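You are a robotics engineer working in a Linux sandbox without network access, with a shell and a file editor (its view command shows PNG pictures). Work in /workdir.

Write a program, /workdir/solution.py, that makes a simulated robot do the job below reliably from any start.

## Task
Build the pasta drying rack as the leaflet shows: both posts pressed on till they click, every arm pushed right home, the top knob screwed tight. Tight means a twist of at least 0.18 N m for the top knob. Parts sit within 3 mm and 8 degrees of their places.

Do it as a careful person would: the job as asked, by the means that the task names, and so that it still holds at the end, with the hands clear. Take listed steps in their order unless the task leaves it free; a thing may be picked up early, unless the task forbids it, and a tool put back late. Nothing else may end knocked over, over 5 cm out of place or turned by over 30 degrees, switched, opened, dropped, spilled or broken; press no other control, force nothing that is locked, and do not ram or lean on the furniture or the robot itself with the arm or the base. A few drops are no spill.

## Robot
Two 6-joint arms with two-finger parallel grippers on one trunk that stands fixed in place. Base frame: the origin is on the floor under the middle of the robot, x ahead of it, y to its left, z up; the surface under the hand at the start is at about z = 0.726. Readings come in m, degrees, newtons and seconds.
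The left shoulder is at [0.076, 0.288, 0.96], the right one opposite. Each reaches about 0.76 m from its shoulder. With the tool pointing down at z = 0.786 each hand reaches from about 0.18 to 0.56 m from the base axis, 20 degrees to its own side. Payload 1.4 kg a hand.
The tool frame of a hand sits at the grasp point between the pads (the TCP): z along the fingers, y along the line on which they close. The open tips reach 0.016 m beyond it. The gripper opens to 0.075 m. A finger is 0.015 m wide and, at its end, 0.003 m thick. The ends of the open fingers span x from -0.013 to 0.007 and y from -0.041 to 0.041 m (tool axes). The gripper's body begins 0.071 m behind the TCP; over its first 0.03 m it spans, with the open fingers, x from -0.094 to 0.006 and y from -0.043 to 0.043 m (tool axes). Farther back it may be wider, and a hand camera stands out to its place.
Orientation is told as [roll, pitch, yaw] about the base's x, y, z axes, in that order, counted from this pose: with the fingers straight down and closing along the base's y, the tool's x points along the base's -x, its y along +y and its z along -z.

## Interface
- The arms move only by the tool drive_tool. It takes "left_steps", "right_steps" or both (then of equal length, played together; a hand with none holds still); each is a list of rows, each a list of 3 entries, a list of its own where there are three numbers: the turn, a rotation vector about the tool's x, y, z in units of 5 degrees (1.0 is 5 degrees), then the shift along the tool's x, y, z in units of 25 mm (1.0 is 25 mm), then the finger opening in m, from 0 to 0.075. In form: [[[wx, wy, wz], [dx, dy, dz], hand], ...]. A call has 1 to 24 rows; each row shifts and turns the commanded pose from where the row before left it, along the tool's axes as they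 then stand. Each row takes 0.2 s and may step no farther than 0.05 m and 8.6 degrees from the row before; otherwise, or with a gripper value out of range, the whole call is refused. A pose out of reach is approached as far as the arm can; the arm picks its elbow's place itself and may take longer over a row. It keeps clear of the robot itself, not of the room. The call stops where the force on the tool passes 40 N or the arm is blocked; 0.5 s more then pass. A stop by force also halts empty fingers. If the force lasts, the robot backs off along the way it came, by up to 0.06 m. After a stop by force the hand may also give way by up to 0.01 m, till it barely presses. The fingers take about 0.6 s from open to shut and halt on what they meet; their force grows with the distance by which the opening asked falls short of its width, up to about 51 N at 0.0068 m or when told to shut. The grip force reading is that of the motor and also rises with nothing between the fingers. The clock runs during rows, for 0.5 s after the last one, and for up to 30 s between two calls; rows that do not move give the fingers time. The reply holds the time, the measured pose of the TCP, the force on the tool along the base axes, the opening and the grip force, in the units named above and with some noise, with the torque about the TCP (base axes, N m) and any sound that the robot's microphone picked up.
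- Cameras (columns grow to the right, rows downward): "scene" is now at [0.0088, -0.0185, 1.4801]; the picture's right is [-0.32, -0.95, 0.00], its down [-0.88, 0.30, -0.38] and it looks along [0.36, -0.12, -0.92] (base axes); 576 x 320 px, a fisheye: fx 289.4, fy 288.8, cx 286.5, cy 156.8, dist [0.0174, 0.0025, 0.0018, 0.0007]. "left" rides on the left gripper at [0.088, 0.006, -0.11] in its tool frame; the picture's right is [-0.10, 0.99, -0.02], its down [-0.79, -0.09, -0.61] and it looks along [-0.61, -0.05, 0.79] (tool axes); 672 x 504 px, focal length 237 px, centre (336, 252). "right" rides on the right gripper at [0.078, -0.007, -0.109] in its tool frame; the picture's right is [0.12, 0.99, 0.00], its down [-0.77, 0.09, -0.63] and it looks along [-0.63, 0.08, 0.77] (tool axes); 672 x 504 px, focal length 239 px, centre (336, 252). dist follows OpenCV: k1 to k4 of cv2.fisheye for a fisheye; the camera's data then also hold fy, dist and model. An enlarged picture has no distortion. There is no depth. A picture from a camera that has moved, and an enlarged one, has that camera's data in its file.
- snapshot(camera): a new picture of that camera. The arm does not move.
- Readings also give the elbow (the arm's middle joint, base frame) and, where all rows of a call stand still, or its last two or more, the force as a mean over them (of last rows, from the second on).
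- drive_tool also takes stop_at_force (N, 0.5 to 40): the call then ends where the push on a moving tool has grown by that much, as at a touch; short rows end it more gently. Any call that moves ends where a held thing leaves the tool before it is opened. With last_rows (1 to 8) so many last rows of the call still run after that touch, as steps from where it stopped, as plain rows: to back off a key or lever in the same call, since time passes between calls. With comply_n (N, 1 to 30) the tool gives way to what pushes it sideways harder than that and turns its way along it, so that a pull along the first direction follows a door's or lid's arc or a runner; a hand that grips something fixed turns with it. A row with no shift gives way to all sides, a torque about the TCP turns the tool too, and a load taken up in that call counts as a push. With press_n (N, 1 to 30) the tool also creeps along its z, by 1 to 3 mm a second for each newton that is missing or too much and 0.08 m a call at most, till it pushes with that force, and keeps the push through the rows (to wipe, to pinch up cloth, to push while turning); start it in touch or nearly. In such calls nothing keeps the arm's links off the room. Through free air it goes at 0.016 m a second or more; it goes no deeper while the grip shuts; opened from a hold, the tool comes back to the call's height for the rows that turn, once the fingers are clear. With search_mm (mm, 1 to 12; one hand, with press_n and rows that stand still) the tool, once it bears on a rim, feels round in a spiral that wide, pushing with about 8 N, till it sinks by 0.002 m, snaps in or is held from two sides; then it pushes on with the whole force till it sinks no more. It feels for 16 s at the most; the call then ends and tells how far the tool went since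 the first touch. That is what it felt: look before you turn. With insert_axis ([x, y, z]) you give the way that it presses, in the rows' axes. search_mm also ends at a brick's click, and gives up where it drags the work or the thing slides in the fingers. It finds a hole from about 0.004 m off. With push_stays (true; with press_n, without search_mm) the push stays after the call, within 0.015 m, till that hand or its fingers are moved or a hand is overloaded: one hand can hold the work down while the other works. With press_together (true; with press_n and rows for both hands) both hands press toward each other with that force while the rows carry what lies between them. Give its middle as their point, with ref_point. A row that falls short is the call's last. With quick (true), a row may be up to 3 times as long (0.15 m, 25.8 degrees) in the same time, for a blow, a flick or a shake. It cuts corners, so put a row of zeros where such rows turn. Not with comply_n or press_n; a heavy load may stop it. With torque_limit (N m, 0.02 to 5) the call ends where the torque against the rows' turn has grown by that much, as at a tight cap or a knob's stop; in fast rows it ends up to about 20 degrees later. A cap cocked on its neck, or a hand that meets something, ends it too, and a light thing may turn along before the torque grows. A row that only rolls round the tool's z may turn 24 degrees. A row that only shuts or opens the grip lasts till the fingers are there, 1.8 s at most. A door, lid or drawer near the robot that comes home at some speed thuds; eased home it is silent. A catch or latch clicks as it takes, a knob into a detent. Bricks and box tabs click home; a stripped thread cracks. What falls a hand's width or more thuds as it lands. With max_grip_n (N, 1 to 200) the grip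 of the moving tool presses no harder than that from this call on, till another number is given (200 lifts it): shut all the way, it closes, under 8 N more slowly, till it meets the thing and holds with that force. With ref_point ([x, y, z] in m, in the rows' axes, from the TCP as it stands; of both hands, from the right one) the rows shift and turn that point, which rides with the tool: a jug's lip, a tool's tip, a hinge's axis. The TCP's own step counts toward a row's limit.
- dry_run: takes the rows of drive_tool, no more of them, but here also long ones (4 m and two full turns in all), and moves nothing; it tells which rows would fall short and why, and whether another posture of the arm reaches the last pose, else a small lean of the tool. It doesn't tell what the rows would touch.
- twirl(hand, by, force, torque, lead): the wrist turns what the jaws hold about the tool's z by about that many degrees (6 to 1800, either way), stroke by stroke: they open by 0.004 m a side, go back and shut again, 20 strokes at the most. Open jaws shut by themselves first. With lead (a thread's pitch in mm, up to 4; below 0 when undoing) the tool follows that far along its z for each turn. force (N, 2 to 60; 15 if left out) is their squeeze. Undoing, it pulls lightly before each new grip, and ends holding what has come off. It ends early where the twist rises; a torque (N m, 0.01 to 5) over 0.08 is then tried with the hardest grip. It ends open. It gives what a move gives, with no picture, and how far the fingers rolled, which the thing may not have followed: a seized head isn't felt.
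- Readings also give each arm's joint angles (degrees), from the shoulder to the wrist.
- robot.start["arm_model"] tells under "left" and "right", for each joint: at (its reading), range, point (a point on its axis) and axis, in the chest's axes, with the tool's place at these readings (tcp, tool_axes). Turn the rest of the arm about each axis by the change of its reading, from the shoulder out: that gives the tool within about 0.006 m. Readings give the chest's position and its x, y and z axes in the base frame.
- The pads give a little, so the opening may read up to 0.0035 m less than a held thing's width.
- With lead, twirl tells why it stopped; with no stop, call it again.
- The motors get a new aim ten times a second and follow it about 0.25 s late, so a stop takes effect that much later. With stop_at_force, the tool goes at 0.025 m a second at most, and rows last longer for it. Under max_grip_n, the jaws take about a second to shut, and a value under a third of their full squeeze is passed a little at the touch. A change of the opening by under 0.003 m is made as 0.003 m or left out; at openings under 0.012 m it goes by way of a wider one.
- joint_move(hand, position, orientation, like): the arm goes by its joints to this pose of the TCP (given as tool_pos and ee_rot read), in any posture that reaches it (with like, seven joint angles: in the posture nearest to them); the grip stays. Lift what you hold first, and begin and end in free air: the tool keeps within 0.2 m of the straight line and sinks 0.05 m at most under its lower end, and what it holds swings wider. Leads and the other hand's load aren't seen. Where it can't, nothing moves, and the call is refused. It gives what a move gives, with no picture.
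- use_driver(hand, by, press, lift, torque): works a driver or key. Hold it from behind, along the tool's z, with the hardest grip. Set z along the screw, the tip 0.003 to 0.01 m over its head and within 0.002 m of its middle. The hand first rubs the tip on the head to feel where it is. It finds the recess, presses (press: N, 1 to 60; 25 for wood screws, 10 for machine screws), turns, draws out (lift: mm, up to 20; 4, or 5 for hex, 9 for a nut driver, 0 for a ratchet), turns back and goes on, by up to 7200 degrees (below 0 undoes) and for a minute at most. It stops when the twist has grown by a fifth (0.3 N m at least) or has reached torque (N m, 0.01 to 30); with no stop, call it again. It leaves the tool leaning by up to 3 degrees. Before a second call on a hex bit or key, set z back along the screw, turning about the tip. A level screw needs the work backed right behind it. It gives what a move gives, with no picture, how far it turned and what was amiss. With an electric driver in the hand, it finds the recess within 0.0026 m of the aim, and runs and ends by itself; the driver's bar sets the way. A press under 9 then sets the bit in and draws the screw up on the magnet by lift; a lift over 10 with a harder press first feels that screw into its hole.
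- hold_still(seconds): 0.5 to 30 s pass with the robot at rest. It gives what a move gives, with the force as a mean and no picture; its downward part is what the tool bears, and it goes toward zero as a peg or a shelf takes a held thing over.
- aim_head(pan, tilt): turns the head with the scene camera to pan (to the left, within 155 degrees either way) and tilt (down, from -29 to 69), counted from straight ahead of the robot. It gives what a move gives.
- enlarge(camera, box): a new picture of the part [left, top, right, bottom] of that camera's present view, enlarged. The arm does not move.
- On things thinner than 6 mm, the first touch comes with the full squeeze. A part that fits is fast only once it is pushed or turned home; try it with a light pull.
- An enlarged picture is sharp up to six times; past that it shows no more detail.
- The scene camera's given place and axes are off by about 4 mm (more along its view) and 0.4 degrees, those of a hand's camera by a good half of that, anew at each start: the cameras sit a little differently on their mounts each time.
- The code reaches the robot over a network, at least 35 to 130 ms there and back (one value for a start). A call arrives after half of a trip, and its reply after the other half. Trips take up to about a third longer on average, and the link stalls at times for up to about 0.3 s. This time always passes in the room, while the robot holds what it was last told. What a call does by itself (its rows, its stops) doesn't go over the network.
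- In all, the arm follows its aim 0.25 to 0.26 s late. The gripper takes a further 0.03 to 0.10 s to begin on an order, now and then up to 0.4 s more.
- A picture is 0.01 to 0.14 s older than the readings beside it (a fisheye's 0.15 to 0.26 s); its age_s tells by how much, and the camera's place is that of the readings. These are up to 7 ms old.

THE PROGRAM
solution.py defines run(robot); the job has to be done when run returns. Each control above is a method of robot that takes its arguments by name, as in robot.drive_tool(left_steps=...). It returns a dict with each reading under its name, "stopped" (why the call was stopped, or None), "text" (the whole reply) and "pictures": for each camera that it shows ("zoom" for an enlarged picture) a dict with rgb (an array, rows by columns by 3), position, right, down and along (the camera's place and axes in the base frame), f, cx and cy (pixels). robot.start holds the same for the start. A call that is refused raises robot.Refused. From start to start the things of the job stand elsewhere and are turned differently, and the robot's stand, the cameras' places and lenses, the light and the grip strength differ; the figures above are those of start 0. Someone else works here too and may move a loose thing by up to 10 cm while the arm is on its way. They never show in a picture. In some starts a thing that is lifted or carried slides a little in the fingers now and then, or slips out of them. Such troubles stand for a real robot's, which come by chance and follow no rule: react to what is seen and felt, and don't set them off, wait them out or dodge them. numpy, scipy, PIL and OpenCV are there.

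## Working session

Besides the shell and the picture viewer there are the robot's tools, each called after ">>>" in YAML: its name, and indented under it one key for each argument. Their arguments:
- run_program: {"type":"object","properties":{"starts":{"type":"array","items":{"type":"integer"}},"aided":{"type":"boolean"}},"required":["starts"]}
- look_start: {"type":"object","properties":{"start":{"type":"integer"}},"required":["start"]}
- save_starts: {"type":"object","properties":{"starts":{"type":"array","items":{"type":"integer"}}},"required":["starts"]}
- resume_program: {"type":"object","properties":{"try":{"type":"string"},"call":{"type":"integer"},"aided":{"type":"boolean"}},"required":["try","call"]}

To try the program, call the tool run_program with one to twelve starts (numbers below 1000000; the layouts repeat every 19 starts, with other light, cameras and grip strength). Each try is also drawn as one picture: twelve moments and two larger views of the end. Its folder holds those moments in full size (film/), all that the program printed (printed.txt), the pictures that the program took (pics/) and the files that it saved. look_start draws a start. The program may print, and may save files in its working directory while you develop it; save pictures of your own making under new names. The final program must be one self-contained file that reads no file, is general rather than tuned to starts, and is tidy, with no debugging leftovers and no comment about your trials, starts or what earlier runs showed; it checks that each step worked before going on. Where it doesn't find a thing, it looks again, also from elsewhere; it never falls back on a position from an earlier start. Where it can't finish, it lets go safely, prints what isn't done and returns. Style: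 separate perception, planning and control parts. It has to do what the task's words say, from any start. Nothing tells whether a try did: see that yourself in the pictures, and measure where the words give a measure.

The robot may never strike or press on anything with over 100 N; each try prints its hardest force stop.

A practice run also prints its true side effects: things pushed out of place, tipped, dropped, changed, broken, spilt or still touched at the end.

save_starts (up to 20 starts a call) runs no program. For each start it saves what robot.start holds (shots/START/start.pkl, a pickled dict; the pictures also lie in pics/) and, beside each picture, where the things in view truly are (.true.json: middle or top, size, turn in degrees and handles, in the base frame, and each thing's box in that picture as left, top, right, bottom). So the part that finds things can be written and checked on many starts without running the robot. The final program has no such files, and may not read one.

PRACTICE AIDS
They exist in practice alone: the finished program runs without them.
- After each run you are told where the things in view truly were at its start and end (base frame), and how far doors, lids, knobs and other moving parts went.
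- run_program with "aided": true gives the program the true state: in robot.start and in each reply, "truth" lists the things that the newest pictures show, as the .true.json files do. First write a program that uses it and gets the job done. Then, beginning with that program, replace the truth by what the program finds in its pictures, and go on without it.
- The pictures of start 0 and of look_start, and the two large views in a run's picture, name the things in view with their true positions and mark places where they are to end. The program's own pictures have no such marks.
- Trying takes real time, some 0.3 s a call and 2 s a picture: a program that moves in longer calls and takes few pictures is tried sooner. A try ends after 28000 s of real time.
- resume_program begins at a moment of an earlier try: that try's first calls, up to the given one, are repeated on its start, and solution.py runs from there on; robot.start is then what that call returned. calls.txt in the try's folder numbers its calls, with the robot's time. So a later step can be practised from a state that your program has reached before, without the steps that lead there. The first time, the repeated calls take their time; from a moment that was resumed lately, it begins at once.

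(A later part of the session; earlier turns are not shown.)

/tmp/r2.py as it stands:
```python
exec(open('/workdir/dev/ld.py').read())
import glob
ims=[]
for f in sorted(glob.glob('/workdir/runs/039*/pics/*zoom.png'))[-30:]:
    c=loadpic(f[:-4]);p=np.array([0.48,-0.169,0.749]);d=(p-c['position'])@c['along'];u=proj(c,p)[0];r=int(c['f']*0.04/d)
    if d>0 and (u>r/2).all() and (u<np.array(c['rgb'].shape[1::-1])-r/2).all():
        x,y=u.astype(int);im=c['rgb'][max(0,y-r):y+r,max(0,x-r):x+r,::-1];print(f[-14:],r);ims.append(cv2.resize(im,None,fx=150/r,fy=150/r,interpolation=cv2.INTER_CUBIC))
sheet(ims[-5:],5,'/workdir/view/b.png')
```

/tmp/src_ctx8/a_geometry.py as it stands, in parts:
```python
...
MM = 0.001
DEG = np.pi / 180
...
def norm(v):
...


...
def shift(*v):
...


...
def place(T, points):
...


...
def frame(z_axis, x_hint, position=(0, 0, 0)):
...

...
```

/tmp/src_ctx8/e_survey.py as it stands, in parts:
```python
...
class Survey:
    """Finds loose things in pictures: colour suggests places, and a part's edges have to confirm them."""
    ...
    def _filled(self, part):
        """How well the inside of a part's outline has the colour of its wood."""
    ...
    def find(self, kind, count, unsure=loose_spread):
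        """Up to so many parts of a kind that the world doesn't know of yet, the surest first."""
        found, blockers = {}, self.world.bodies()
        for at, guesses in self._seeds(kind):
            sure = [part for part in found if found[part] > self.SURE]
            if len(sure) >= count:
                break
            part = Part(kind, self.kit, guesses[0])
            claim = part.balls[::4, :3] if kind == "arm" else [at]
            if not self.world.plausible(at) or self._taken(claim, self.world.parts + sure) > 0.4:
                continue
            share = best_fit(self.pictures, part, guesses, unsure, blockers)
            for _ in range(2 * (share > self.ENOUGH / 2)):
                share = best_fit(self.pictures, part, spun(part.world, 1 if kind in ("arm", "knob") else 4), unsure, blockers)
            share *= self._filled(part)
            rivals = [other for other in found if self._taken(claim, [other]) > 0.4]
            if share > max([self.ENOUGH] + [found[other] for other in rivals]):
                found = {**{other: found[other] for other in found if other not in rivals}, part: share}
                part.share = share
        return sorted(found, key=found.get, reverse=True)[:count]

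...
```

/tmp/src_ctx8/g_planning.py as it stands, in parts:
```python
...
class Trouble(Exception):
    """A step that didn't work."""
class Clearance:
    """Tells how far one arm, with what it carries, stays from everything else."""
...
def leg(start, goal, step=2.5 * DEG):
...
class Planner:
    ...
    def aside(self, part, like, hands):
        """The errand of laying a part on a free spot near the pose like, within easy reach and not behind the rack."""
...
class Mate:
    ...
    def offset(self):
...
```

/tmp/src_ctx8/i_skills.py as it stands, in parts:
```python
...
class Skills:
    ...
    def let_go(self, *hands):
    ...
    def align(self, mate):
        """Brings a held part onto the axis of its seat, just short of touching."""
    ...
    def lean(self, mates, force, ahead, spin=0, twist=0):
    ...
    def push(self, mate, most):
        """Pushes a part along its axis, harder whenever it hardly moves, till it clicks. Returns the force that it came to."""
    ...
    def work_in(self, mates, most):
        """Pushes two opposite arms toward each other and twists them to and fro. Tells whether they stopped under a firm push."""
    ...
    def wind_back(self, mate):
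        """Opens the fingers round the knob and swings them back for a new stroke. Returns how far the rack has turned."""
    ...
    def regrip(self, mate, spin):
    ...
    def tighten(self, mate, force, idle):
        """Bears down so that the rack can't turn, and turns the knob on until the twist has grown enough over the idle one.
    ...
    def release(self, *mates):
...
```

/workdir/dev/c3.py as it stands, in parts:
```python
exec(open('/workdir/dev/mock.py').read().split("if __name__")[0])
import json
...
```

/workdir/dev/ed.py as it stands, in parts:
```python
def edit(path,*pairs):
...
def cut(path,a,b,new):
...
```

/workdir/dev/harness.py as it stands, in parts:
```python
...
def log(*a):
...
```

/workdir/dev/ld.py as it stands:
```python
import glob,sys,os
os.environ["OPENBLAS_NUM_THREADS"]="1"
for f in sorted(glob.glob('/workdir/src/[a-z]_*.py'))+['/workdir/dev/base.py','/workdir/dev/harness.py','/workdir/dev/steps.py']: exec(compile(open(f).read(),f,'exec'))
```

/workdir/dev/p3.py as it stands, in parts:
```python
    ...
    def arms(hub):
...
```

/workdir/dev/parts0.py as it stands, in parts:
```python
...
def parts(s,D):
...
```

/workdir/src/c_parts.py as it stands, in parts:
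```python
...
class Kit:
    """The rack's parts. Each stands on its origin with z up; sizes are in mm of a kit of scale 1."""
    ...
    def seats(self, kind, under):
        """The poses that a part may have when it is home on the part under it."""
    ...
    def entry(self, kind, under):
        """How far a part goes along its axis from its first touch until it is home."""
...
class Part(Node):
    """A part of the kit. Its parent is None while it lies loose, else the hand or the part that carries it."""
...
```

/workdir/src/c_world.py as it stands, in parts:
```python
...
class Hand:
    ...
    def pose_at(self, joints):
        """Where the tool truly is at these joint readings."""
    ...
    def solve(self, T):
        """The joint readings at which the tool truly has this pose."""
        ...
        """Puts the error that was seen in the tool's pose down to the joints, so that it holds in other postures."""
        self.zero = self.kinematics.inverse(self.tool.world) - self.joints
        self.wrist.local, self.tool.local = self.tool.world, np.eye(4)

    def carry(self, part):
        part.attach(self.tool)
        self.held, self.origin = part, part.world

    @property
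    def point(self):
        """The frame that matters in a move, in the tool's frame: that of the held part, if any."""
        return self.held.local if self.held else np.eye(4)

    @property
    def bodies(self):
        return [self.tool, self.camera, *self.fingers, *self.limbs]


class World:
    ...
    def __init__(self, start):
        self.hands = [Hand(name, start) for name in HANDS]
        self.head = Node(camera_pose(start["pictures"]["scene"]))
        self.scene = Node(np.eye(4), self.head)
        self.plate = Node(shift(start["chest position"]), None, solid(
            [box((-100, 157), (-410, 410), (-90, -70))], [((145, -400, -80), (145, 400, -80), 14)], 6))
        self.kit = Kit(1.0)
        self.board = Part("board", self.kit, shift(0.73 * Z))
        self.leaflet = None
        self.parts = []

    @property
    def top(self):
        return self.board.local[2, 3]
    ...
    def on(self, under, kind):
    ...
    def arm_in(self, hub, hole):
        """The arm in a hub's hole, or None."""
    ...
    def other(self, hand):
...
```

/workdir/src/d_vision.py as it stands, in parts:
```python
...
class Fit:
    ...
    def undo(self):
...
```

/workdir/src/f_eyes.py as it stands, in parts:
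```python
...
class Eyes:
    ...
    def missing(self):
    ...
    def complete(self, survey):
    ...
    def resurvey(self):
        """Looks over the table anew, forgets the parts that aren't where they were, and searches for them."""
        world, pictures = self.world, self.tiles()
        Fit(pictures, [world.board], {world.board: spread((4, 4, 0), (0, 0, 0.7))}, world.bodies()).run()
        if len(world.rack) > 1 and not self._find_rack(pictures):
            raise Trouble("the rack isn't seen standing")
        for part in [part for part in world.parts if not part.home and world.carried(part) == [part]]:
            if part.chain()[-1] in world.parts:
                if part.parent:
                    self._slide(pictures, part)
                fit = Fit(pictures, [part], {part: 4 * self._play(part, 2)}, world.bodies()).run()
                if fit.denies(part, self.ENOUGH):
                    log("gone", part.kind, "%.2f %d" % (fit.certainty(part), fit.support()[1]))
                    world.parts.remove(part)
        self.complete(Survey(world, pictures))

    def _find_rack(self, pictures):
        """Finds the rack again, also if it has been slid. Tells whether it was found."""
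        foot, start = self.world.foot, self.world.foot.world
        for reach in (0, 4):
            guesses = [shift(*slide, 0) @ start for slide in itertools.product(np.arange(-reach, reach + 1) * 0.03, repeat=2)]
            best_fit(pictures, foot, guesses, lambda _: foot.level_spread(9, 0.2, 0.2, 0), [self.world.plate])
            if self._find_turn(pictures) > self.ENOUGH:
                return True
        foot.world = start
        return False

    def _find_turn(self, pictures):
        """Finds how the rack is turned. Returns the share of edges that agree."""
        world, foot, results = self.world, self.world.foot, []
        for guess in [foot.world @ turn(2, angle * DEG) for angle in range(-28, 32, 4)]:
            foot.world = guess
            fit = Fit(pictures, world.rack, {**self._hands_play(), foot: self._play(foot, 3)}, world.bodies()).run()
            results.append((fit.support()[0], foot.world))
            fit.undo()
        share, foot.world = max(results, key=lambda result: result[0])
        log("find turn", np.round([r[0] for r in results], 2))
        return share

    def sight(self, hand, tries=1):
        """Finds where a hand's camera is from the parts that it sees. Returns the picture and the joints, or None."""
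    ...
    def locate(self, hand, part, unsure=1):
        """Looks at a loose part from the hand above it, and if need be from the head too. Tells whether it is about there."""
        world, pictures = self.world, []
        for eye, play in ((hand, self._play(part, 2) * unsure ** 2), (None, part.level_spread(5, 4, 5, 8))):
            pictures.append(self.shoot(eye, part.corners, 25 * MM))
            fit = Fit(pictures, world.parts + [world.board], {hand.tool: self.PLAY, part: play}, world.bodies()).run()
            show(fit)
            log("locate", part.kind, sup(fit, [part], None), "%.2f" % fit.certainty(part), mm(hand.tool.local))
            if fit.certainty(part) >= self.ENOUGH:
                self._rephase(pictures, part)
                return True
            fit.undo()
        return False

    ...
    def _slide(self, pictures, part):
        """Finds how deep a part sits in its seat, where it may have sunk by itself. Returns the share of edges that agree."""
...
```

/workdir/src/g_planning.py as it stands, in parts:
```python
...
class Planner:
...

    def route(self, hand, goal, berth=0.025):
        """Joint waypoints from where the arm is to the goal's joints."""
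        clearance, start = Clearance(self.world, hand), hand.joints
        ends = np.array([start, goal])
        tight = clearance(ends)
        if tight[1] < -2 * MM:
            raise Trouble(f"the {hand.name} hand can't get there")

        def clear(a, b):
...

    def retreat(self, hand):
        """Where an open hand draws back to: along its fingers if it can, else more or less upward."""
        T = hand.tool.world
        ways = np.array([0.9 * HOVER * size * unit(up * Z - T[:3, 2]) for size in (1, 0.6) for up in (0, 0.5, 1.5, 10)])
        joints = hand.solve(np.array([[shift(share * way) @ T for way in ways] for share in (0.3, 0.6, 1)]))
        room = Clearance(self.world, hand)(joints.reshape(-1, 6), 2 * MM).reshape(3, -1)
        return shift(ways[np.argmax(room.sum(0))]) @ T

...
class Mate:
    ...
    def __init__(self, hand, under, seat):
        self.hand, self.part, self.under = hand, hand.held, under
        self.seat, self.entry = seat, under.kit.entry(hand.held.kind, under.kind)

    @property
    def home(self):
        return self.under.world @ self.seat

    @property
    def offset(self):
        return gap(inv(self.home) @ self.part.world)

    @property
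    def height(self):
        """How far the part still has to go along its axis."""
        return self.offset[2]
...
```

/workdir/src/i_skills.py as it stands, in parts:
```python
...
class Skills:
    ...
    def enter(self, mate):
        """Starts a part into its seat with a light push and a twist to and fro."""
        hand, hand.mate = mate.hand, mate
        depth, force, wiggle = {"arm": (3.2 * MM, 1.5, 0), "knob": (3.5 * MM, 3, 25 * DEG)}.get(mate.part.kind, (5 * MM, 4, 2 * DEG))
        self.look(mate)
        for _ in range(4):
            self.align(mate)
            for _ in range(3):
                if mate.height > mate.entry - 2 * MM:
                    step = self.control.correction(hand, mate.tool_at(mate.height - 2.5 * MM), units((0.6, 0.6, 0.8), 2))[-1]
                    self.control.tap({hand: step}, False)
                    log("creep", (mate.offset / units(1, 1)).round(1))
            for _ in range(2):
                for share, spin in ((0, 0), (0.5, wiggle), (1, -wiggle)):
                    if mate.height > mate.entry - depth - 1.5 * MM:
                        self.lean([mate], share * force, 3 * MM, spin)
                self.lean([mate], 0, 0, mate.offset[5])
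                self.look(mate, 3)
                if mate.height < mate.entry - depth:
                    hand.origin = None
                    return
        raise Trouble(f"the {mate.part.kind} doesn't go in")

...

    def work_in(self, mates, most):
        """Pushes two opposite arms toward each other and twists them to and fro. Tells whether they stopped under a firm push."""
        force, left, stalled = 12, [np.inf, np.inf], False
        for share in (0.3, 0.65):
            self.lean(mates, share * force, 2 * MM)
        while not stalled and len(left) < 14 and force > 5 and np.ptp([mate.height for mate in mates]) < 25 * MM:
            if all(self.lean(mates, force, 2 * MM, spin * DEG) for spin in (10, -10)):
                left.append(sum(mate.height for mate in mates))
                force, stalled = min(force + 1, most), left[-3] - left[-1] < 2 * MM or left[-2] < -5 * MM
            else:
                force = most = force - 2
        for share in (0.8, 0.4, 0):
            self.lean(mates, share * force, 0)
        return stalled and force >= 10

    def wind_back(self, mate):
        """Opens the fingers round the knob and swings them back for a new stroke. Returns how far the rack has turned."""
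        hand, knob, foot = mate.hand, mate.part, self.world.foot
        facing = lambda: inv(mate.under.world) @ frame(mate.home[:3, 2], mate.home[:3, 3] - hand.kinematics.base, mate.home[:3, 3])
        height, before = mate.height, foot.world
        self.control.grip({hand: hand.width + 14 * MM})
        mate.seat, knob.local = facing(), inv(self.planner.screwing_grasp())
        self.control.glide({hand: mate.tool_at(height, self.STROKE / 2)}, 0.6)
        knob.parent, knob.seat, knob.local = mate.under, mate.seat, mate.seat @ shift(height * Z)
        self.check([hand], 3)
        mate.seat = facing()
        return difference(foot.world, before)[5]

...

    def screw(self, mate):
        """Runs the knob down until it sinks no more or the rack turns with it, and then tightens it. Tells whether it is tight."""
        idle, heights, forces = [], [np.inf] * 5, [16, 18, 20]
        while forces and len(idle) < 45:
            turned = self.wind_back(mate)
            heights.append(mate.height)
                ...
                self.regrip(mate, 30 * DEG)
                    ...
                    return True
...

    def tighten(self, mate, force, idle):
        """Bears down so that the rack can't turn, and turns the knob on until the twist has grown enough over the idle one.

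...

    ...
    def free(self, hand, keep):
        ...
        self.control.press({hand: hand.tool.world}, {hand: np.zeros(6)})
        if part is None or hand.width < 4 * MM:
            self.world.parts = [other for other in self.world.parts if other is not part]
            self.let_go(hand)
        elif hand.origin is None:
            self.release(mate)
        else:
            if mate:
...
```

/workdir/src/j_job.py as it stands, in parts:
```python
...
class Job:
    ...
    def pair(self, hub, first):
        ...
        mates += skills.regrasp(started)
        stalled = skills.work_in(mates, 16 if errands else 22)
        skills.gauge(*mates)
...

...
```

```bash
cd /workdir && cp -r src /tmp/src_ctx9a && grep -h "Trouble" runs/048*/dev.txt | cut -c1-260; for s in 104 110; do ls runs/048_start$s*/ | grep ck_; done | tr '\n' ' '
```

```text
#406 Trouble: a pose was out of reach
#555 Trouble: stopped in row 10 (left hand): the held thing left the tool; the commanded pose is now the measured one
#575 Trouble: the arm isn't where it was
#590 Trouble: the arm isn't where it was
#605 Trouble: the arm isn't where it was
#620 Trouble: the arm isn't where it was
#635 Trouble: the arm isn't where it was
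#650 Trouble: the arm isn't where it was
#91 Trouble: the foot isn't where it was put
#173 Trouble: no free route for the left hand
#197 Trouble: no free route for the right hand
#208 Trouble: no free route for the left hand
#332 Trouble: the arm has slipped
#371 Trouble: the arm doesn't go in
#693 Trouble: the arm doesn't go in
#880 Trouble: stopped in row 10 (right hand): the held thing left the tool; the commanded pose is now the measured one
#900 Trouble: the arm isn't where it was
#915 Trouble: the arm isn't where it was
#930 Trouble: the arm isn't where it was
#945 Trouble: the arm isn't where it was
#960 Trouble: the arm isn't where it was
#975 Trouble: the arm isn't where it was
#590 Trouble: the left hand can't reach along its line
#490 Trouble: the short post isn't where it was
#1008 Trouble: a pose was out of reach
#1272 Trouble: a pose was out of reach
#563 Trouble: stopped in row 6 (right hand): the held thing left the tool; the commanded pose is now the measured one
#79 Trouble: no free route for the left hand
#270 Trouble: stopped in row 5 (left hand): the arm was blocked (arm near the other arm); the commanded pose is now the measured one
#605 Trouble: the short post and its seat aren't both seen
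#661 Trouble: the short post and its seat aren't both seen
#709 Trouble: the short post and its seat aren't both seen
#311 Trouble: the arm can't be brought to its seat as it is held
#328 Trouble: the arm can't be brought to its seat as it is held
#489 Trouble: the arm doesn't go in
#726 Trouble: the arm doesn't go in
#869 Trouble: the hub and its seat aren't both seen
#1018 Trouble: stopped in row 6 (left hand): the arm was blocked (arm near the other arm); the commanded pose is now the measured one
#1180 Trouble: the rack isn't as it was
#1191 Trouble: the rack isn't seen standing
#1197 Trouble: the rack isn't seen standing
#1203 Trouble: the rack isn't seen standing
#1209 Trouble: the rack isn't seen standing
#1215 Trouble: the rack isn't seen standing
#1221 Trouble: the rack isn't seen standing
#166 Trouble: the hub and its seat aren't both seen
ck_cal.pkl ck_end.pkl ck_hub11.pkl ck_hub3.pkl ck_knob18.pkl ck_long2.pkl ck_pair13.pkl ck_pair15.pkl ck_pair17.pkl ck_pair5.pkl ck_pair7.pkl ck_pair9.pkl ck_shor10.pkl ck_trouble173.pkl ck_trouble197.pkl ck_trouble208.pkl ck_trouble332.pkl ck_trouble91.pkl ck_cal.pkl ck_end.pkl ck_hub11.pkl ck_hub3.pkl ck_knob18.pkl ck_long2.pkl ck_pair13.pkl ck_pair15.pkl ck_pair17.pkl ck_pair5.pkl ck_pair7.pkl ck_pair9.pkl ck_shor10.pkl ck_trouble270.pkl ck_trouble605.pkl ck_trouble661.pkl ck_trouble709.pkl ck_trouble79.pkl 
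```

```bash
cd /workdir && for s in 103 104 105 106 107 108 109 110 111 112 113 120; do echo == $s; grep -h "Trouble" runs/048_start$s*/dev.txt | cut -c1-70 | tr '\n' '|'; echo; done; cat src/d_vision.py | sed -n 120,250p
```

```text
== 103
#406 Trouble: a pose was out of reach|#555 Trouble: stopped in row 10 (left hand): the held thing left the t|#575 Trouble: the arm isn't where it was|#590 Trouble: the arm isn't where it was|#605 Trouble: the arm isn't where it was|#620 Trouble: the arm isn't where it was|#635 Trouble: the arm isn't where it was|#650 Trouble: the arm isn't where it was|
== 104
#91 Trouble: the foot isn't where it was put|#173 Trouble: no free route for the left hand|#197 Trouble: no free route for the right hand|#208 Trouble: no free route for the left hand|#332 Trouble: the arm has slipped|
== 105
#371 Trouble: the arm doesn't go in|#693 Trouble: the arm doesn't go in|#880 Trouble: stopped in row 10 (right hand): the held thing left the |#900 Trouble: the arm isn't where it was|#915 Trouble: the arm isn't where it was|#930 Trouble: the arm isn't where it was|#945 Trouble: the arm isn't where it was|#960 Trouble: the arm isn't where it was|#975 Trouble: the arm isn't where it was|
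== 106
#590 Trouble: the left hand can't reach along its line|
== 107
#490 Trouble: the short post isn't where it was|#1008 Trouble: a pose was out of reach|#1272 Trouble: a pose was out of reach|
== 108

== 109
#563 Trouble: stopped in row 6 (right hand): the held thing left the t|
== 110
#79 Trouble: no free route for the left hand|#270 Trouble: stopped in row 5 (left hand): the arm was blocked (arm n|#605 Trouble: the short post and its seat aren't both seen|#661 Trouble: the short post and its seat aren't both seen|#709 Trouble: the short post and its seat aren't both seen|
== 111
#311 Trouble: the arm can't be brought to its seat as it is held|#328 Trouble: the arm can't be brought to its seat as it is held|#489 Trouble: the arm doesn't go in|#726 Trouble: the arm doesn't go in|#869 Trouble: the hub and its seat aren't both seen|#1018 Trouble: stopped in row 6 (left hand): the arm was blocked (arm |
== 112

== 113
#1180 Trouble: the rack isn't as it was|#1191 Trouble: the rack isn't seen standing|#1197 Trouble: the rack isn't seen standing|#1203 Trouble: the rack isn't seen standing|#1209 Trouble: the rack isn't seen standing|#1215 Trouble: the rack isn't seen standing|#1221 Trouble: the rack isn't seen standing|
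== 120
#166 Trouble: the hub and its seat aren't both seen|
        """How the samples move along their normals when the free nodes are nudged."""
        camera, points = self.picture.camera.world, place(self.body.world, self.points)
        local = place(inv(camera), points)
        slope = np.c_[self.normal, -(self.normal * local[:, :2]).sum(1) / local[:, 2]]
        slope = (slope * self.picture.f / local[:, 2:]) @ camera[:3, :3].T
        J = np.zeros((len(self), 6 * len(free)))
        for i, node in enumerate(free):
            sign = (node in self.body.chain()) - (node in self.picture.camera.chain())
            if sign:
                T = node.world
                J[:, 6 * i:6 * i + 6] = sign * np.c_[slope @ T[:3, :3], np.cross(points - T[:3, 3], slope) @ T[:3, :3]]
        return J


class Fit:
    """Moves the free nodes until the bodies' edges lie on the edges in the pictures.

    free gives each such node the covariance of its present pose.
    """

    def __init__(self, pictures, bodies, free, blockers=()):
        self.pictures, self.bodies = pictures, bodies
        self.blockers = list(dict.fromkeys([*bodies, *blockers]))
        nodes = [n for end in [*bodies, *(p.camera for p in pictures)] for n in end.chain()]
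        self.free = [n for n in free if n in nodes]
        self.priors = [n.local for n in self.free]
        self.covariance = block_diag(*(free[n] + 1e-12 * np.eye(6) for n in self.free))
        self.stiffness = self.information = inv(self.covariance)
        self.traces = []

    def _trace(self):
        traces = (Trace(p, b, self.blockers) for p in self.pictures for b in self.bodies)
        self.traces = [t for t in traces if len(t) > 3]

    def _mover(self, trace):
        """The nearest free node that can move this body in its picture by much."""
        body, camera = trace.body.chain(), trace.picture.camera.chain()
        loose = [n for n, variances in zip(self.free, np.diag(self.covariance).reshape(-1, 6)) if variances[:3].sum() > (0.4 * MM) ** 2]
        return next((n for n in body + camera if n in loose and (n in body) != (n in camera)), None)

    def _capture(self):
        """Slides each group of bodies over each picture, as far as the priors allow, to where it fits best."""
        groups = {}
        for trace in self.traces:
            groups.setdefault((trace.picture, self._mover(trace)), []).append(trace)
        for traces in groups.values():
            J = np.vstack([t.jacobian(self.free) for t in traces])
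            sigma = np.sqrt(np.percentile((J @ self.covariance * J).sum(1), 80)) + 0.5
            stride = float(np.clip(0.9 * traces[0].per_mm, max(1.5, sigma / 8), max(6, sigma / 8)))
            axis = np.arange(-np.ceil(2.5 * sigma / stride), np.ceil(2.5 * sigma / stride) + 1) * stride
            shifts = np.stack(np.meshgrid(axis, axis), -1).reshape(-1, 2)
            shifts = shifts[norm(shifts) <= axis[-1]]
            score = sum(t.shift_scores(shifts, stride) for t in traces) / sum(t.weight.sum() for t in traces)
            best = shifts[np.argmax(score - 0.012 * np.square(norm(shifts) / sigma))]
            for trace in traces:
                trace.search(np.clip(4 * trace.per_mm, 5, 24), best)

    def strain(self):
        return np.concatenate([gap(inv(prior) @ n.local) for prior, n in zip(self.priors, self.free)])

    def _step(self, tolerance_mm, at=None):
        self.information = self.stiffness.copy()
        pull = -self.stiffness @ self.strain()
        for trace in self.traces:
            tolerance = np.hypot(tolerance_mm * trace.per_mm, 1.2)
            miss, trust = trace.match(tolerance, at)
            J = trace.jacobian(self.free)
            weighted = J.T * (trust * trace.weight / tolerance ** 2)
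            self.information += weighted @ J
            pull += weighted @ miss
        for node, step in zip(self.free, np.linalg.solve(self.information, pull).reshape(-1, 6)):
            node.local = node.local @ nudge(step)

    def run(self, capture=True, tolerances=(1.5, 0.7, 0.3)):
        if capture:
            self._trace()
            self._capture()
            for at in (0, None, None):
                self._step(2.5, at)
        for tolerance in tolerances:
            self._trace()
            for trace in self.traces:
                trace.search(np.clip(2.5 * tolerance * trace.per_mm, 3, 20))
            for _ in range(4):
                self._step(tolerance)
        return self

    def undo(self):
        for node, prior in zip(self.free, self.priors):
            node.local = prior

    def support(self, bodies=None, picture=None, tolerance=0.5, rims=False):
        """The share of the expected edges (or only of those round the axis) that was found, and how many were expected."""
        found = total = 0.0
        for trace in self.traces:
            if (bodies is None or trace.body in bodies) and picture in (None, trace.picture):
                trust = trace.match(tolerance * np.hypot(trace.per_mm, 4.0))[1]
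                weight = trace.weight * trace.lit * (trace.rim | (not rims))
                found += np.minimum(trust / 0.5, 1) @ weight
                total += weight.sum()
        return found / max(total, 1), total

    def certainty(self, body, tolerance=0.5):
        """The body's support, but less where only its sides were found and not its ends."""
        ends, count = self.support([body], None, tolerance, True)
        return min(self.support([body], None, tolerance)[0], ends + 0.2 + (count < 6))

    def gauges(self, body):
        """Whether enough of a body's ends was found to tell where it is along its axis."""
        ends, count = self.support([body], rims=True)
        return ends > 0.5 and count >= 6

    def denies(self, body, least):
        """Whether enough of a body should show to tell that it isn't there."""
        return self.certainty(body) < least and self.support([body])[1] > 12

    def doubt(self, a, b, point):
        """The largest standard deviation of a point of body a as seen from body b."""
        J = np.zeros((3, 6 * len(self.free)))
        for i, node in enumerate(self.free):
            T, sign = node.world, (node in a.chain()) - (b is not None and node in b.chain())
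            J[:, 6 * i:6 * i + 6] = sign * np.c_[T[:3, :3], np.cross(T[:3, :3].T, point - T[:3, 3]).T]
        return np.sqrt(np.linalg.eigvalsh(J @ np.linalg.solve(self.information, J.T))[-1])
```

```bash
cd /workdir && cat > /tmp/e1.py <<'EOF'
import sys; sys.path.insert(0,'/workdir/dev')
from ed import *
S='/workdir/src/'
edit(S+'g_planning.py',
'''        self.seat, self.entry = seat, under.kit.entry(hand.held.kind, under.kind)

    @property
    def home(self):
        return self.under.world @ self.seat
''','''        self.seat, self.entry = seat, under.kit.entry(hand.held.kind, under.kind)
        self.aside = np.zeros(3)

    @property
    def home(self):
        """The pose that is aimed at: the seat, or a little aside of it."""
        return shift(self.aside) @ self.under.world @ self.seat

    @property
    def blind_way(self):
        """The way across the seat's axis along which the hand's camera judges worst."""
        return frame(self.home[:3, 2], place(self.home, self.entry * Z) - self.hand.camera.world[:3, 3])[:3, 0]
''')
cut(S+'g_planning.py','    def route(self','    def retreat','''    def route(self, hand, goal):
        """Joint waypoints from where the arm is to the goal's joints, with as wide a berth as can be had."""
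        clearance = Clearance(self.world, hand)
        if clearance(goal)[0] < -2 * MM:
            raise Trouble(f"the {hand.name} hand can't get there")
        for berth in (25 * MM, 10 * MM, 3 * MM):
            route = self._route(hand, goal, clearance, berth)
            if route:
                return route
        raise Trouble(f"no free route for the {hand.name} hand")

    def _route(self, hand, goal, clearance, berth):
        """A route that keeps this berth, except close to its ends, or None."""
        start = hand.joints
        ends = np.array([start, goal])
        tight = clearance(ends)

        def clear(a, b):
            rows = leg(a, b)
            away = norm((rows[:, None] - ends) * (1, 1, 1, 0.6, 0.5, 0.4))
            return (clearance(rows) >= np.minimum(berth, (tight - 1.5 * MM + 2.4 * berth * away).min(1))).all()

        def exits(joints):
            T = hand.pose_at(joints)
            ways = [0.06 * Z, 0.13 * Z, -0.08 * T[:3, 2], 0.08 * hand.side * Y, 0.08 * Z - 0.08 * T[:3, 2], -0.08 * X]
            return [joints] + [q for q in hand.solve(np.array([shift(way) @ T for way in ways])) if clear(joints, q)]

        if clear(start, goal):
            return [start, goal]
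        pairs = sorted(itertools.product(exits(start), exits(goal)), key=lambda p: norm(np.diff([start, *p, goal], axis=0)).sum())
        for a, b in pairs:
            if clear(a, b):
                return [start, a, b, goal]
        for attempt in range(400):
            a, b = pairs[self.random.integers(len(pairs))]
            via = a + self.random.uniform(0, 1, 6) * (b - a) + self.random.normal(0, (12 + attempt / 12) * DEG, 6)
            if clearance(via)[0] >= berth and abs(hand.pose_at(via)[1, 3]) < 0.55 and clear(a, via) and clear(via, b):
                return [start, a, via, b, goal]
        return None

''')
edit(S+'i_skills.py',
'''        """Starts a part into its seat with a light push and a twist to and fro."""''',
'''        """Starts a part into its seat with a light push and a twist to and fro. After misses it aims a little aside."""''',
'''        for _ in range(4):
            self.align(mate)
''','''        for aside_mm in (0, 0, 1.3, -1.3, 2.4, -2.4):
            mate.aside = aside_mm * MM * mate.blind_way
            self.align(mate)
''',
'''                    hand.origin = None
                    return
''','''                    hand.origin, mate.aside = None, np.zeros(3)
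                    return
''')
cut(S+'i_skills.py','    def work_in','    def wind_back','''    def work_in(self, mates, hard):
        """Pushes two opposite arms toward each other and twists them to and fro. Tells whether they stopped under a firm push.

        Where the hands seem to go on beyond home, the fingers are sliding along the arms.
        """
        force, rise, most, slide = (16, 3, 22, 5 * MM) if hard else (12, 1, 16, 1 * MM)
        left, stalled = [np.inf, np.inf], False
        for share in (0.3, 0.65):
            self.lean(mates, share * force, 2 * MM)
        while not stalled and len(left) < 12 and force > 5 and np.ptp([mate.height for mate in mates]) < 15 * MM:
            if all(self.lean(mates, force, 2 * MM, spin * DEG) for spin in (10, -10)):
                left.append(sum(mate.height for mate in mates))
                force, stalled = min(force + rise, most), left[-3] - left[-1] < 2 * MM or left[-2] < -slide
            else:
                force = most = force - 2
        for share in (0.8, 0.4, 0):
            self.lean(mates, share * force, 0)
        return stalled and force >= 10

''')
cut(S+'i_skills.py','    def screw(','    def tighten','''    def stroke(self, mate, spot):
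        """Turns the knob by one stroke, drawing the rack back toward its spot if it has crept. Returns the twist that it took."""
        crept = (self.world.foot.middle - spot) * (1, 1, 0)
        mate.aside = -crept * 8 * MM / max(norm(crept), 16 * MM)
        self.lean([mate], 6, 0.5 * MM, -self.STROKE / 2)
        twist = mate.hand.torque[2]
        self.lean([mate], 0, 0, mate.offset[5])
        mate.aside = np.zeros(3)
        return twist

    def screw(self, mate):
        """Runs the knob down until it sinks no more or the rack turns with it, and then tightens it. Tells whether it is tight."""
        idle, heights, forces, spot = [], [np.inf] * 5, [16, 16, 18, 18, 20, 20], self.world.foot.middle
        while forces and len(idle) < 45:
            turned = self.wind_back(mate)
            heights.append(mate.height)
            if idle and (abs(turned) > 6 * DEG or heights[-6] - heights[-1] < 0.3 * MM):
                self.regrip(mate, 30 * DEG)
                if self.tighten(mate, forces.pop(0), np.median(idle + [self.IDLE_TWIST] * 3)):
                    return True
            else:
                self.regrip(mate, self.STROKE / 2)
                idle.append(self.stroke(mate, spot))
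        return False

''')
edit(S+'i_skills.py','''        if part is None or hand.width < 4 * MM:
            self.world.parts = [other for other in self.world.parts if other is not part]
            self.let_go(hand)
        elif hand.origin is None:
            self.release(mate)
''','''        if mate and (hand.origin is None or hand.width < 4 * MM):
            self.release(mate)
        elif part is None or hand.width < 4 * MM:
            self.world.forget(part)
            self.let_go(hand)
''')
edit(S+'j_job.py','skills.work_in(mates, 16 if errands else 22)','skills.work_in(mates, hard=not errands)')
edit(S+'c_world.py','''        self.parts = []

    @property
    def top''','''        self.parts, self.mirages = [], []

    def forget(self, part):
        self.parts = [other for other in self.parts if other is not part]

    @property
    def top''')
edit(S+'f_eyes.py','''            fit.undo()
        return False

    def in_hand''','''            fit.undo()
        world.forget(part)
        world.mirages.append(part)
        return False

    def in_hand''',
'''        """Looks at a loose part from the hand above it, and if need be from the head too. Tells whether it is about there."""''',
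'''        """Looks at a loose part from the hand above it, and if need be from the head too. Forgets it if it isn't about there."""''',
'''                    world.parts.remove(part)
        self.complete(Survey(world, pictures))
''','''                    world.forget(part)
        self._find_seated(pictures)
        self.complete(Survey(world, pictures))

    def _find_seated(self, pictures):
        """Looks whether missing parts sit in the rack's free seats."""
        world = self.world
        for kind, under, seat in world.free_seats():
            part = Part(kind, world.kit, seat)
            part.parent, part.seat = under, seat
            if kind in self.missing() and self._slide(pictures, part) > Survey.SURE:
                log("found seated", kind, part.offset / MM)
                world.parts.append(part)
''',
'''            if self._find_turn(pictures) > self.ENOUGH:''','''            if self._find_turn(pictures, 28 + 15 * reach) > self.ENOUGH:''',
'''    def _find_turn(self, pictures):
        """Finds how the rack is turned. Returns the share of edges that agree."""''','''    def _find_turn(self, pictures, most=28):
        """Finds how the rack is turned, within so many degrees. Returns the share of edges that agree."""''',
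'''for angle in range(-28, 32, 4)]''','''for angle in range(-most, most + 1, 4)]''')
edit(S+'c_world.py','''    @property
    def foot(self):''','''    def free_seats(self):
        """For each seat of the rack that is ready for its part: the kind of that part, the part under it and the seat."""
        ready = [part for part in self.rack if part.home or part is self.foot]
        holes = [("arm", hub, seat) for hub in ready if hub.kind == "hub"
                 for hole, seat in enumerate(self.kit.seats("arm", "hub")) if not self.arm_in(hub, hole)]
        return holes + [(kind, part, self.kit.seats(kind, under)[0]) for kind, under in Kit.SEATS
                        for part in ready if part.kind == under and not self.on(part, kind)]

    @property
    def foot(self):''')
edit(S+'e_survey.py','''            share *= self._filled(part)
''','''            doubts = sum(other.kind == kind and norm(other.middle - part.middle) < 15 * MM for other in self.world.mirages)
            share *= self._filled(part) * 0.85 ** doubts
''')
EOF
python /tmp/e1.py && dev/mk && grep -n "def frame" -A12 src/a_geometry.py && dev/lg 048_start107 | awk -F'[# ]' '$2>=995 && $2<=1030' | cut -c1-250; grep -h "out of reach" runs/048_start1{03,07}*/dev.txt | cut -c1-600
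```

```text
90:def frame(z_axis, x_hint, position=(0, 0, 0)):
91-    z = unit(z_axis)
92-    y = unit(np.cross(z, x_hint))
93-    return pose(np.c_[np.cross(y, z), y, z], position)
94-
95-
96-def blend(A, B, t):
97-    rotation = A[:3, :3] @ rot_exp(t * rot_log(inv(A) @ B))
98-    return pose(rotation, (1 - t) * A[:3, 3] + t * B[:3, 3])
99-
100-
101-def respun(A, B):
102-    """The turn about its own z axis that brings pose A nearest to pose B."""
#995 lean 0 True [2.9 -0.8 8. -0.5 -0.9 23.7] [5.98 4.13 3.75]
#997 find turn [0.45 0.43 0.4 0.42 0.4 0.41 0.41 0.43 0.43 0.44 0.41 0.72 0.95 0.95 0.43]
#997 look 0.96(842)/0.94(1000) 0.94(68)/0.00(0) [0.3 0.7 8.3 -0.1 -0.3 3.2] doubt 0.68 [339.6 99.6 758.6]
#1001 rack 0.91(1364)/0.92(1578) [339.6 99.6 758.5] lon0.8 arm0.5 arm0.3 arm0.4 arm0.5 arm0.5 arm0.5 arm0.9 arm0.2 arm0.3 arm0.5 arm0.3 arm0.4 hub-0.0 hub0.7 kno8.6(1.00,1.00,49) sho0.5
#1005 lean 3 True [4.1 4.6 8.4 2.4 -0.6 -45. ] [-2.45 -8.98 -0.03]
#1006 lean 0 True [5. 5.1 8.4 2. -0.3 -45. ] [-3.18 -9.35 -0.72]
#1007 drive_tool {'right hand out of reach, approached as far as the arm can': "row 1 (row 1: the arm can't take that pose from this posture; short by 0.0 m and 3.0 degrees)"}
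#1008 Trouble: a pose was out of reach
#1008 checkpoint trouble1008 t=2527 cpu=159
#1020 find turn [0.36 0.38 0.4 0.41 0.4 0.52 0.91 0.91 0.46 0.42 0.39 0.38 0.38 0.35 0.36]
#1020 recovered {}
#1020 hold knob left 0.3 26.1 tilt 135 50 [0.336 0.097 1.027]
#1024 rack 0.91(1276)/0.91(1649) [336.8 97.4 758.5] lon0.8 arm0.4 arm0.3 arm0.4 arm0.5 arm0.6 arm0.6 arm0.6 arm0.3 arm0.4 arm0.5 arm0.2 arm0.4 hub-0.0 hub0.7 kno8.7(0.85,0.90,88) sho0.5
#1027 take knob (([0.7, -0.3, -0.1, 0. , 0.2, -0.1]), 0.0299)
#405 drive_tool {'right hand out of reach, approached as far as the arm can': 'row 2 (row 2: the arm would meet the other arm; short by 0.005 m and 1.0 degrees)'}
#406 Trouble: a pose was out of reach
#1007 drive_tool {'right hand out of reach, approached as far as the arm can': "row 1 (row 1: the arm can't take that pose from this posture; short by 0.0 m and 3.0 degrees)"}
#1008 Trouble: a pose was out of reach
#1271 drive_tool {'left hand out of reach, approached as far as the arm can': "row 1 (row 1: the arm can't take that pose from this posture; short by 0.0 m and 3.0 degrees)"}
#1272 Trouble: a pose was out of reach
```

```bash
cd /workdir && python - <<'EOF'
import numpy as np,glob
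np.set_printoptions(precision=1,suppress=True,linewidth=170)
d=np.loadtxt(glob.glob('runs/048_start107*/jl.txt')[0])
for r in d:
    if 999<=r[0]<=1008 or 1255<=r[0]<=1272: print(int(r[0]),int(r[1]),np.degrees(r[3:9]),np.degrees(r[9:15]))
EOF
grep -n "LIMITS\|RANGE\|def margin" -A2 src/a_geometry.py; dev/lg 048_start107 | awk -F'[# ]' '$2>=1258 && $2<=1275' | cut -c1-150
```

```text
999 -1 [ 49.   34.3  49.1  68.9  59.5 -43.5] [ 49.   34.3  48.8  68.9  59.6 -43. ]
1002 -1 [ 49.7  34.   48.9  68.8  61.5 -43.4] [ 49.8  34.3  48.3  69.9  61.4 -43.5]
1003 -1 [ 49.7  34.   48.9  68.8  61.5 -43.4] [ 49.7  34.3  48.3  69.5  61.5 -43.5]
1004 -1 [ 63.2  38.9  43.3  76.9 117.   47.6] [ 60.   26.8  61.2  57.  104.2  24.1]
1005 -1 [ 63.2  38.9  43.3  76.9 117.   47.6] [ 62.7  36.2  45.   73.1 115.9  47.7]
1006 -1 [ 63.2  38.   42.3  75.8 118.3  46.5] [ 62.8  37.2  43.   74.2 116.   47.7]
1007 -1 [ 63.2  38.   42.3  75.8 118.3  46.5] [ 62.7  37.3  42.8  74.3 116.   47.8]
1255 1 [ 47.2  -0.6  96.4  59.8 121.1  44.8] [ 47.2  -0.2  96.4  60.3 121.   44.8]
1256 1 [ 47.2  -0.6  96.4  59.8 121.   44.8] [ 47.1  -0.6  96.6  59.7 120.8  44.8]
1257 1 [ 47.2  -0.6  96.4  59.8 121.   44.8] [ 47.1  -0.6  96.6  59.7 120.8  44.7]
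1258 1 [ 27.6   3.6  93.5  64.8  60.9 -51.6] [ 31.2  -5.3 102.4  50.9  73.8 -26.8]
1259 1 [ 27.6   3.6  93.5  64.8  60.9 -51.6] [ 27.8   1.4  94.6  62.2  62.4 -51.1]
1260 1 [ 28.4   2.6  93.2  62.7  60.2 -49.6] [ 28.    1.6  94.3  62.4  62.1 -51.4]
1261 1 [ 28.4   2.6  93.2  62.7  60.2 -49.6] [ 28.1   1.6  94.2  62.5  60.9 -50.2]
1262 1 [ 47.2   0.4  95.5  60.9 121.   45.1] [ 47.4   0.2  96.3  60.4 121.   44.8]
1265 1 [ 47.4  -0.4  96.2  60.  121.3  45. ] [ 47.3   0.1  96.3  60.  121.3  45. ]
1266 1 [ 47.3  -0.4  96.2  59.9 121.1  44.6] [ 47.3  -0.3  96.3  60.  121.2  44.7]
1267 1 [ 47.3  -0.4  96.2  59.9 121.1  44.6] [ 47.4  -0.3  96.3  60.  121.2  44.7]
1268 1 [ 27.6   3.1  94.   64.4  61.  -51.9] [ 32.1  -6.  103.2  49.7  76.  -24.4]
1269 1 [ 27.6   3.1  94.   64.4  61.  -51.9] [ 27.9   1.1  95.   61.8  62.4 -51.7]
1270 1 [ 28.4   2.2  93.6  62.8  60.1 -50.1] [ 28.1   1.2  94.8  61.8  62.3 -51.7]
1271 1 [ 28.4   2.2  93.6  62.8  60.1 -50.1] [ 28.1   1.2  94.8  61.8  62.4 -51.7]
148:    LIMITS = np.array([[-148, 173], [-88, 118], [2, 175], [-88, 88], [2, 178], [-118, 118]]) * DEG
149-    SHOULDER, UPPER, FORE, WRIST = 0.02, 0.264, (0.245, 0.06), 0.074
150-    TOOL = turn(1, np.pi / 2) @ shift(0.044, 0, 0.1663)
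--
202:    def margin(self, q):
203-        """How far the joints are from their ends and from a stretched elbow; below 0 is out of reach."""
204:        room = np.minimum(q - self.LIMITS[:, 0], self.LIMITS[:, 1] - q) - np.array([0, 0, 22, 0, 8, 0]) * DEG
205-        return np.nan_to_num(room.min(-1), nan=-1.0)
206-
#1259 lean 3 True [-0.8 6.5 1. 1.9 0.2 -44.1] [-4.88 1.38 0.33]
#1260 lean 0 True [-0.7 4.8 0.9 1.7 0.3 -44.7] [-0.97 2.85 -0.12]
#1264 rack 0.89(1222)/0.90(1147) [334. 86.2 759.1] lon1.3 arm1.2 arm-0.2 arm-0.4 arm-0.0 arm1.2 arm0.3 arm-0.8 arm0.2 arm0.2 arm0.3 arm0.1 arm1.1 hub0
#1269 lean 3 True [0. 6.6 1. 2.1 0. -44.4] [-4.98 1.53 0.48]
#1270 lean 0 True [0.2 5.1 0.7 1.9 0.2 -44.6] [-4.97 2.48 -0.22]
#1271 drive_tool {'left hand out of reach, approached as far as the arm can': "row 1 (row 1: the arm can't take that pose from this posture; short by 
#1272 Trouble: a pose was out of reach
#1272 checkpoint trouble1272 t=3421 cpu=194
```

```bash
cd /workdir && dev/lg 048_start103 | awk -F'[# ]' '$2>=345 && $2<=408' | cut -c1-170; echo; dev/lg 048_start110 | awk -F'[# ]' '$2>=262 && $2<=271' | cut -c1-250;  echo; dev/lg 048_start111 | awk -F'[# ]' '$2>=1012 && $2<=1019' | cut -c1-250
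```

```text
#345 hold arm right 1.7 70.6 tilt 240 29 [0.344 -0.112 0.746]
#348 locate arm 0.99(126) 0.94(513) 0.99 [0.1 -0.8 -1.2 -0.3 -0.1 0. ]
#349 locate arm 0.83(131) 0.87(611) 0.49 [-4.8 -2.1 0.7 0.4 -0.2 -0. ]
#350 locate arm 0.91(128)/0.97(65) 0.87(608)/0.94(297) 0.90 [-4.1 -2. 0.2 0.6 -0.3 0.2]
#354 take arm (([1.2, 0.2, 0.3, -0. , -0. , -0. ]), 0.0099) (([-0.1, -0.2, -0.1, -0.5, 0. , 0. ]), 0.0099)
#356 in hand arm 0.99 [0.3 0. 0.4 0.2 -0.6 -0.1]
#357 in hand arm 0.92 [-2.1 -0.2 2.2 -0.4 0.7 0.1]
#360 in hand arm 0.97 [-0.5 -0.4 0. -0.1 -0. -0.1]
#364 in hand arm 0.90 [-0.3 -0. 0.8 -0.1 -0.2 0. ]
#366 look 0.86(7)/0.92(600) 1.00(12)/1.00(39) [0.5 0.4 40.1 -1.4 0.2 0.2] doubt 1.96 [327. 63.3 747.7]
#371 look 1.00(61)/0.91(467) 1.00(11)/0.99(40) [0.4 0.7 17.7 -0.2 0.8 0.6] doubt 1.45 [326.9 63.3 747.7]
#375 look 1.00(71)/0.91(443) 1.00(12)/0.99(42) [0. 0.6 17.2 -0.2 0.1 -0.3] doubt 1.39 [326.9 63.3 747.7]
#376 creep [-0.5 1.4 14.7 0.2 0.7 -0.3]
#377 creep [-0. 0.7 12.7 -0.3 1. -0.3]
#378 lean 0.0 True [0.2 0.8 11.1 0.2 -0.1 0.3] [-3.71 4.52 -1.99]
#379 lean 0.75 True [-0. 1. 8. 0.2 0. 0.1] [-3.78 4.96 -1.83]
#380 lean 0 True [-0. 0.4 8.9 0. 0. 0.1] [-3.14 2.9 -1.76]
#382 look 1.00(98)/0.91(369) 1.00(12)/1.00(43) [0.1 0. 9.5 1.5 0.5 0. ] doubt 1.32 [327.2 63.1 747.8]
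#384 look 0.95(84)/0.94(459) 1.00(26)/0.88(23) [-1.4 -0.4 39.8 1. -1.5 0.4] doubt 0.34 [327.6 63.5 747.7]
#390 look 0.94(84)/0.95(448) 1.00(33)/0.86(20) [1.2 -0.4 19.4 0.3 -1.3 0.4] doubt 0.25 [327.4 63.4 747.6]
#396 look 0.99(84)/0.95(447) 1.00(34)/0.86(23) [-1. -0. 16.6 0.6 -0.4 0.4] doubt 0.24 [327.4 63.4 747.5]
#400 look 0.92(84)/0.95(447) 1.00(33)/0.94(21) [0.2 -0.2 16.9 0.1 -0.6 0.4] doubt 0.26 [327.5 63.4 747.5]
#401 creep [-0.5 -0.7 15.8 0.1 -0.1 0.2]
#402 creep [-0.2 -0.9 15.6 0.1 -0.1 0. ]
#403 creep [0.7 -0.8 13.5 -0. 0.3 0. ]
#404 lean 0.0 True [0.9 -1.6 12.3 0. -0.2 -0.1] [-4.01 -4.58 -1.96]
#405 drive_tool {'right hand out of reach, approached as far as the arm can': 'row 2 (row 2: the arm would meet the other arm; short by 0.005 m and 1.0 degrees)'}
#406 Trouble: a pose was out of reach
#406 checkpoint trouble406 t=928 cpu=53

#263 look 0.94(42)/0.96(560) 0.99(23)/1.00(26) [-0.2 -0.6 9.6 -0.2 0.4 -0.1] doubt 1.66 [319.6 32.4 747.8]
#264 lean 3.5999999999999996 True [0.8 1.9 10.6 0.1 -0.3 0.2] [0.1 -0.9 8.6 -0.4 -0.3 0.1] [-3.23 7.84 -2.85] [-3.78 -8.46 -1.15]
#265 lean 7.800000000000001 True [0.9 2. 10.8 0. -0.4 0.3] [0. -1.6 8.5 -0.4 -0.2 -0. ] [-4.19 11.43 -1.53] [-0.91 -10.32 1.44]
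#266 lean 12 True [1.5 1.5 10.4 -0. -0.1 10.4] [0.1 -2.1 3. -0.7 0.6 9.6] [-6.32 14.32 -2.69] [5.91 -8.64 1.75]
#267 lean 12 True [1.6 2.1 6.7 0.3 -0. -9.8] [-0. -2.5 1.3 -1. -0.1 -9.7] [4.46 8.62 2.34] [-5.64 -13.72 -1.97]
#268 lean 13 True [0.5 2.4 7.2 0.3 -0.5 10.3] [0.3 -0.7 -1.1 0.1 -0.4 9.9] [-7.16 15.65 -2.19] [5.96 -11.66 3.52]
#269 lean 13 True [0.7 1.9 2.7 0.6 0.1 -9.8] [-0.1 -1.8 -0.7 -0.2 -0.2 -10.1] [3.92 9.15 3.12] [-6.04 -15.28 -1.23]
#270 drive_tool {'stopped': 'stopped in row 5 (left hand): the arm was blocked (arm near the other arm); the commanded pose is now the measured one', 'stopped in row 5 (left hand)': 'the arm
#270 Trouble: stopped in row 5 (left hand): the arm was blocked (arm near the other arm); the commanded pose is now the measured one
#270 checkpoint trouble270 t=563 cpu=51

#1012 lean 0 True [2.6 -0.8 11.1 0. -0.3 -0.5] [-1.82 -2.61 -3.31]
#1014 look 0.92(79)/0.94(777) 1.00(11)/0.00(0) [2.5 -1.3 10. -0.6 0. -0.6] doubt 2.27 [305.4 36.4 749.7]
#1015 lean 3.5999999999999996 True [0.5 1.2 9.1 0.1 -0.1 0.2] [2. -3.4 8.8 -0.2 -0.3 -0.5] [-4.64 5.9 -2.51] [-1.03 -9.32 -3.63]
#1016 lean 7.800000000000001 True [0.8 0.6 8.9 -0.2 -0.1 0.4] [2.6 -2.3 8.9 -0. -0.5 -0.4] [-2.52 11.39 -0.26] [-3.74 -14.31 -2.89]
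#1017 lean 12 True [0.8 0.8 8.2 0.3 -0.1 9.8] [2. -1.4 4.6 -0.3 0.3 9.3] [-5.61 10.36 -2.42] [3.77 -6.91 2.79]
#1018 drive_tool {'stopped': 'stopped in row 6 (left hand): the arm was blocked (arm near the other arm); the commanded pose is now the measured one', 'stopped in row 6 (left hand)': 'the ar
#1018 Trouble: stopped in row 6 (left hand): the arm was blocked (arm near the other arm); the commanded pose is now the measured one
#1018 checkpoint trouble1018 t=2292 cpu=119
```

```bash
cd /workdir && cat dev/r2.py; for a in "110 595 605" "110 652 661" "110 700 709" "111 860 869" "120 157 166"; do set -- $a; dev/lg 048_start$1 | awk -F'[# ]' -v a=$2 -v b=$3 '$2>=a && $2<=b' | grep -v "lean\|checkpoint" | cut -c1-150; echo; done
```

```text
exec(open('dev/ld.py').read())
S=pickle.load(open('shots/0/start.pkl','rb'));ims=[]
for a in sys.argv[1:]:
    r,ns=a.split(':')
    for n in ns.split(','):
        fit,w=_U(open(sorted(glob.glob('runs/*%s/k%04d*'%(r,int(n))))[0],'rb')).load()
        for h in w.hands: h.tool.shape=Hand(h.name,S).tool.shape;h.fingers[0].shape=finger_shape(1);h.fingers[1].shape=finger_shape(-1)
        w.kit.resize(w.kit.mm/MM)
        h=[h for h in w.hands if h.camera is fit.pictures[0].camera][0];m=h.mate
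        a=(m.offset/units(1,1)).round(1);fit.undo();b=(m.offset/units(1,1)).round(1);fit.run()
        print(r,n,'prior',b[:3],'old',a[:3],'new',(m.offset/units(1,1)).round(1),sup(fit,w.rack,[m.part]))
        ims.append(draw(fit,fit.pictures[0]))
sheet(ims,4,sc=0.6*672/ims[0].shape[1])
#595 look 0.84(546)/0.96(161) 0.75(98)/0.00(0) [2.7 -1.4 15.5 0.4 -0.9 0.9] doubt 0.55 [319.7 31.9 748.2]
#602 look 0.85(550)/0.96(166) 0.60(93)/0.00(0) [-1.3 1.6 14.9 1.5 -0.3 0.1] doubt 0.57 [319.7 32. 748.2]
#603 in hand short post 0.57 [-0.1 -0.2 -0.2 0.1 0.1 0.1]
#605 look 0.85(549)/0.96(166) 0.60(93)/0.00(0) [-1.4 1.3 14.8 1.5 -0.2 0.2] doubt 0.60 [319.7 32. 748.2]
#605 Trouble: the short post and its seat aren't both seen

#652 creep [0. -0.8 12.2 0.1 0.2 0.2]
#653 creep [-1.1 -0.2 11.3 0.1 -0.1 -0.2]
#658 look 0.80(500)/0.99(122) 0.61(115)/0.00(0) [-0.9 -1.8 1.1 0.6 -0.3 1.1] doubt 0.63 [318.3 33.6 748.2]
#659 in hand short post 0.62 [0.7 1. 0.4 1.6 -0.9 0.3]
#661 look 0.80(500)/1.00(120) 0.61(115)/0.00(0) [-0.4 -0.7 1. 2. -1. 1.2] doubt 0.61 [318.4 33.6 748.2]
#661 Trouble: the short post and its seat aren't both seen

#700 creep [0. 0.3 14. 1.4 -1.2 -0.1]
#701 creep [-0.5 0.3 13.3 0.7 0.2 -0.3]
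#706 look 0.83(501)/0.96(115) 0.54(116)/0.00(0) [-0.3 -0.8 4.5 0.8 -0.5 1.3] doubt 0.56 [316.9 34.6 748.1]
#707 in hand short post 0.54 [0.3 0.4 0.1 1.5 -0.7 0.1]
#709 look 0.83(501)/0.96(115) 0.53(113)/0.00(0) [-0.1 -0.4 4.5 1.9 -1.1 1.2] doubt 0.56 [316.9 34.5 748.1]
#709 Trouble: the short post and its seat aren't both seen

#866 look 0.90(567)/0.94(576) 0.56(230)/0.00(0) [-0.9 -0.9 28. 0.4 0.3 0.2] doubt 0.54 [306.3 45. 749.7]
#867 in hand hub 0.70 [-0.5 0.1 -0.5 0.8 1.7 -0.3]
#869 look 0.87(569)/0.94(579) 0.56(230)/0.00(0) [-1.3 -0.8 27.5 0.9 1.6 0. ] doubt 0.52 [306.3 45. 749.7]
#869 Trouble: the hub and its seat aren't both seen

#158 in hand hub 0.91 [-0.9 0. 0.5 0. -0.1 -0. ]
#161 in hand hub 0.76 [0.3 0.1 -0.2 -0. -0.1 -0.1]
#163 look 0.89(184)/0.95(190) 0.61(231)/0.00(0) [0.3 -1.3 61.9 -0.4 -0.2 -0. ] doubt 0.85 [292.8 -67.8 740.6]
#164 in hand hub 0.77 [-0. -0. 0. 0. 0. 0.]
#166 look 0.89(184)/0.95(191) 0.62(231)/0.00(0) [0.3 -1.3 61.9 -0.4 -0.2 0. ] doubt 0.85 [292.8 -67.7 740.6]
#166 Trouble: the hub and its seat aren't both seen
```

```bash
cd /workdir && python dev/r2.py 8_start110:602,658,706 8_start111:866 8_start120:163
```

```text
Traceback (most recent call last):
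  File "/workdir/dev/r2.py", line 10, in <module>
    a=(m.offset/units(1,1)).round(1);fit.undo();b=(m.offset/units(1,1)).round(1);fit.run()
       ^^^^^^^^
  File "/workdir/src/g_planning.py", line 345, in offset
    return gap(inv(self.home) @ self.part.world)
                   ^^^^^^^^^
  File "/workdir/src/g_planning.py", line 336, in home
    return shift(self.aside) @ self.under.world @ self.seat
                 ^^^^^^^^^^
AttributeError: 'Mate' object has no attribute 'aside'
```

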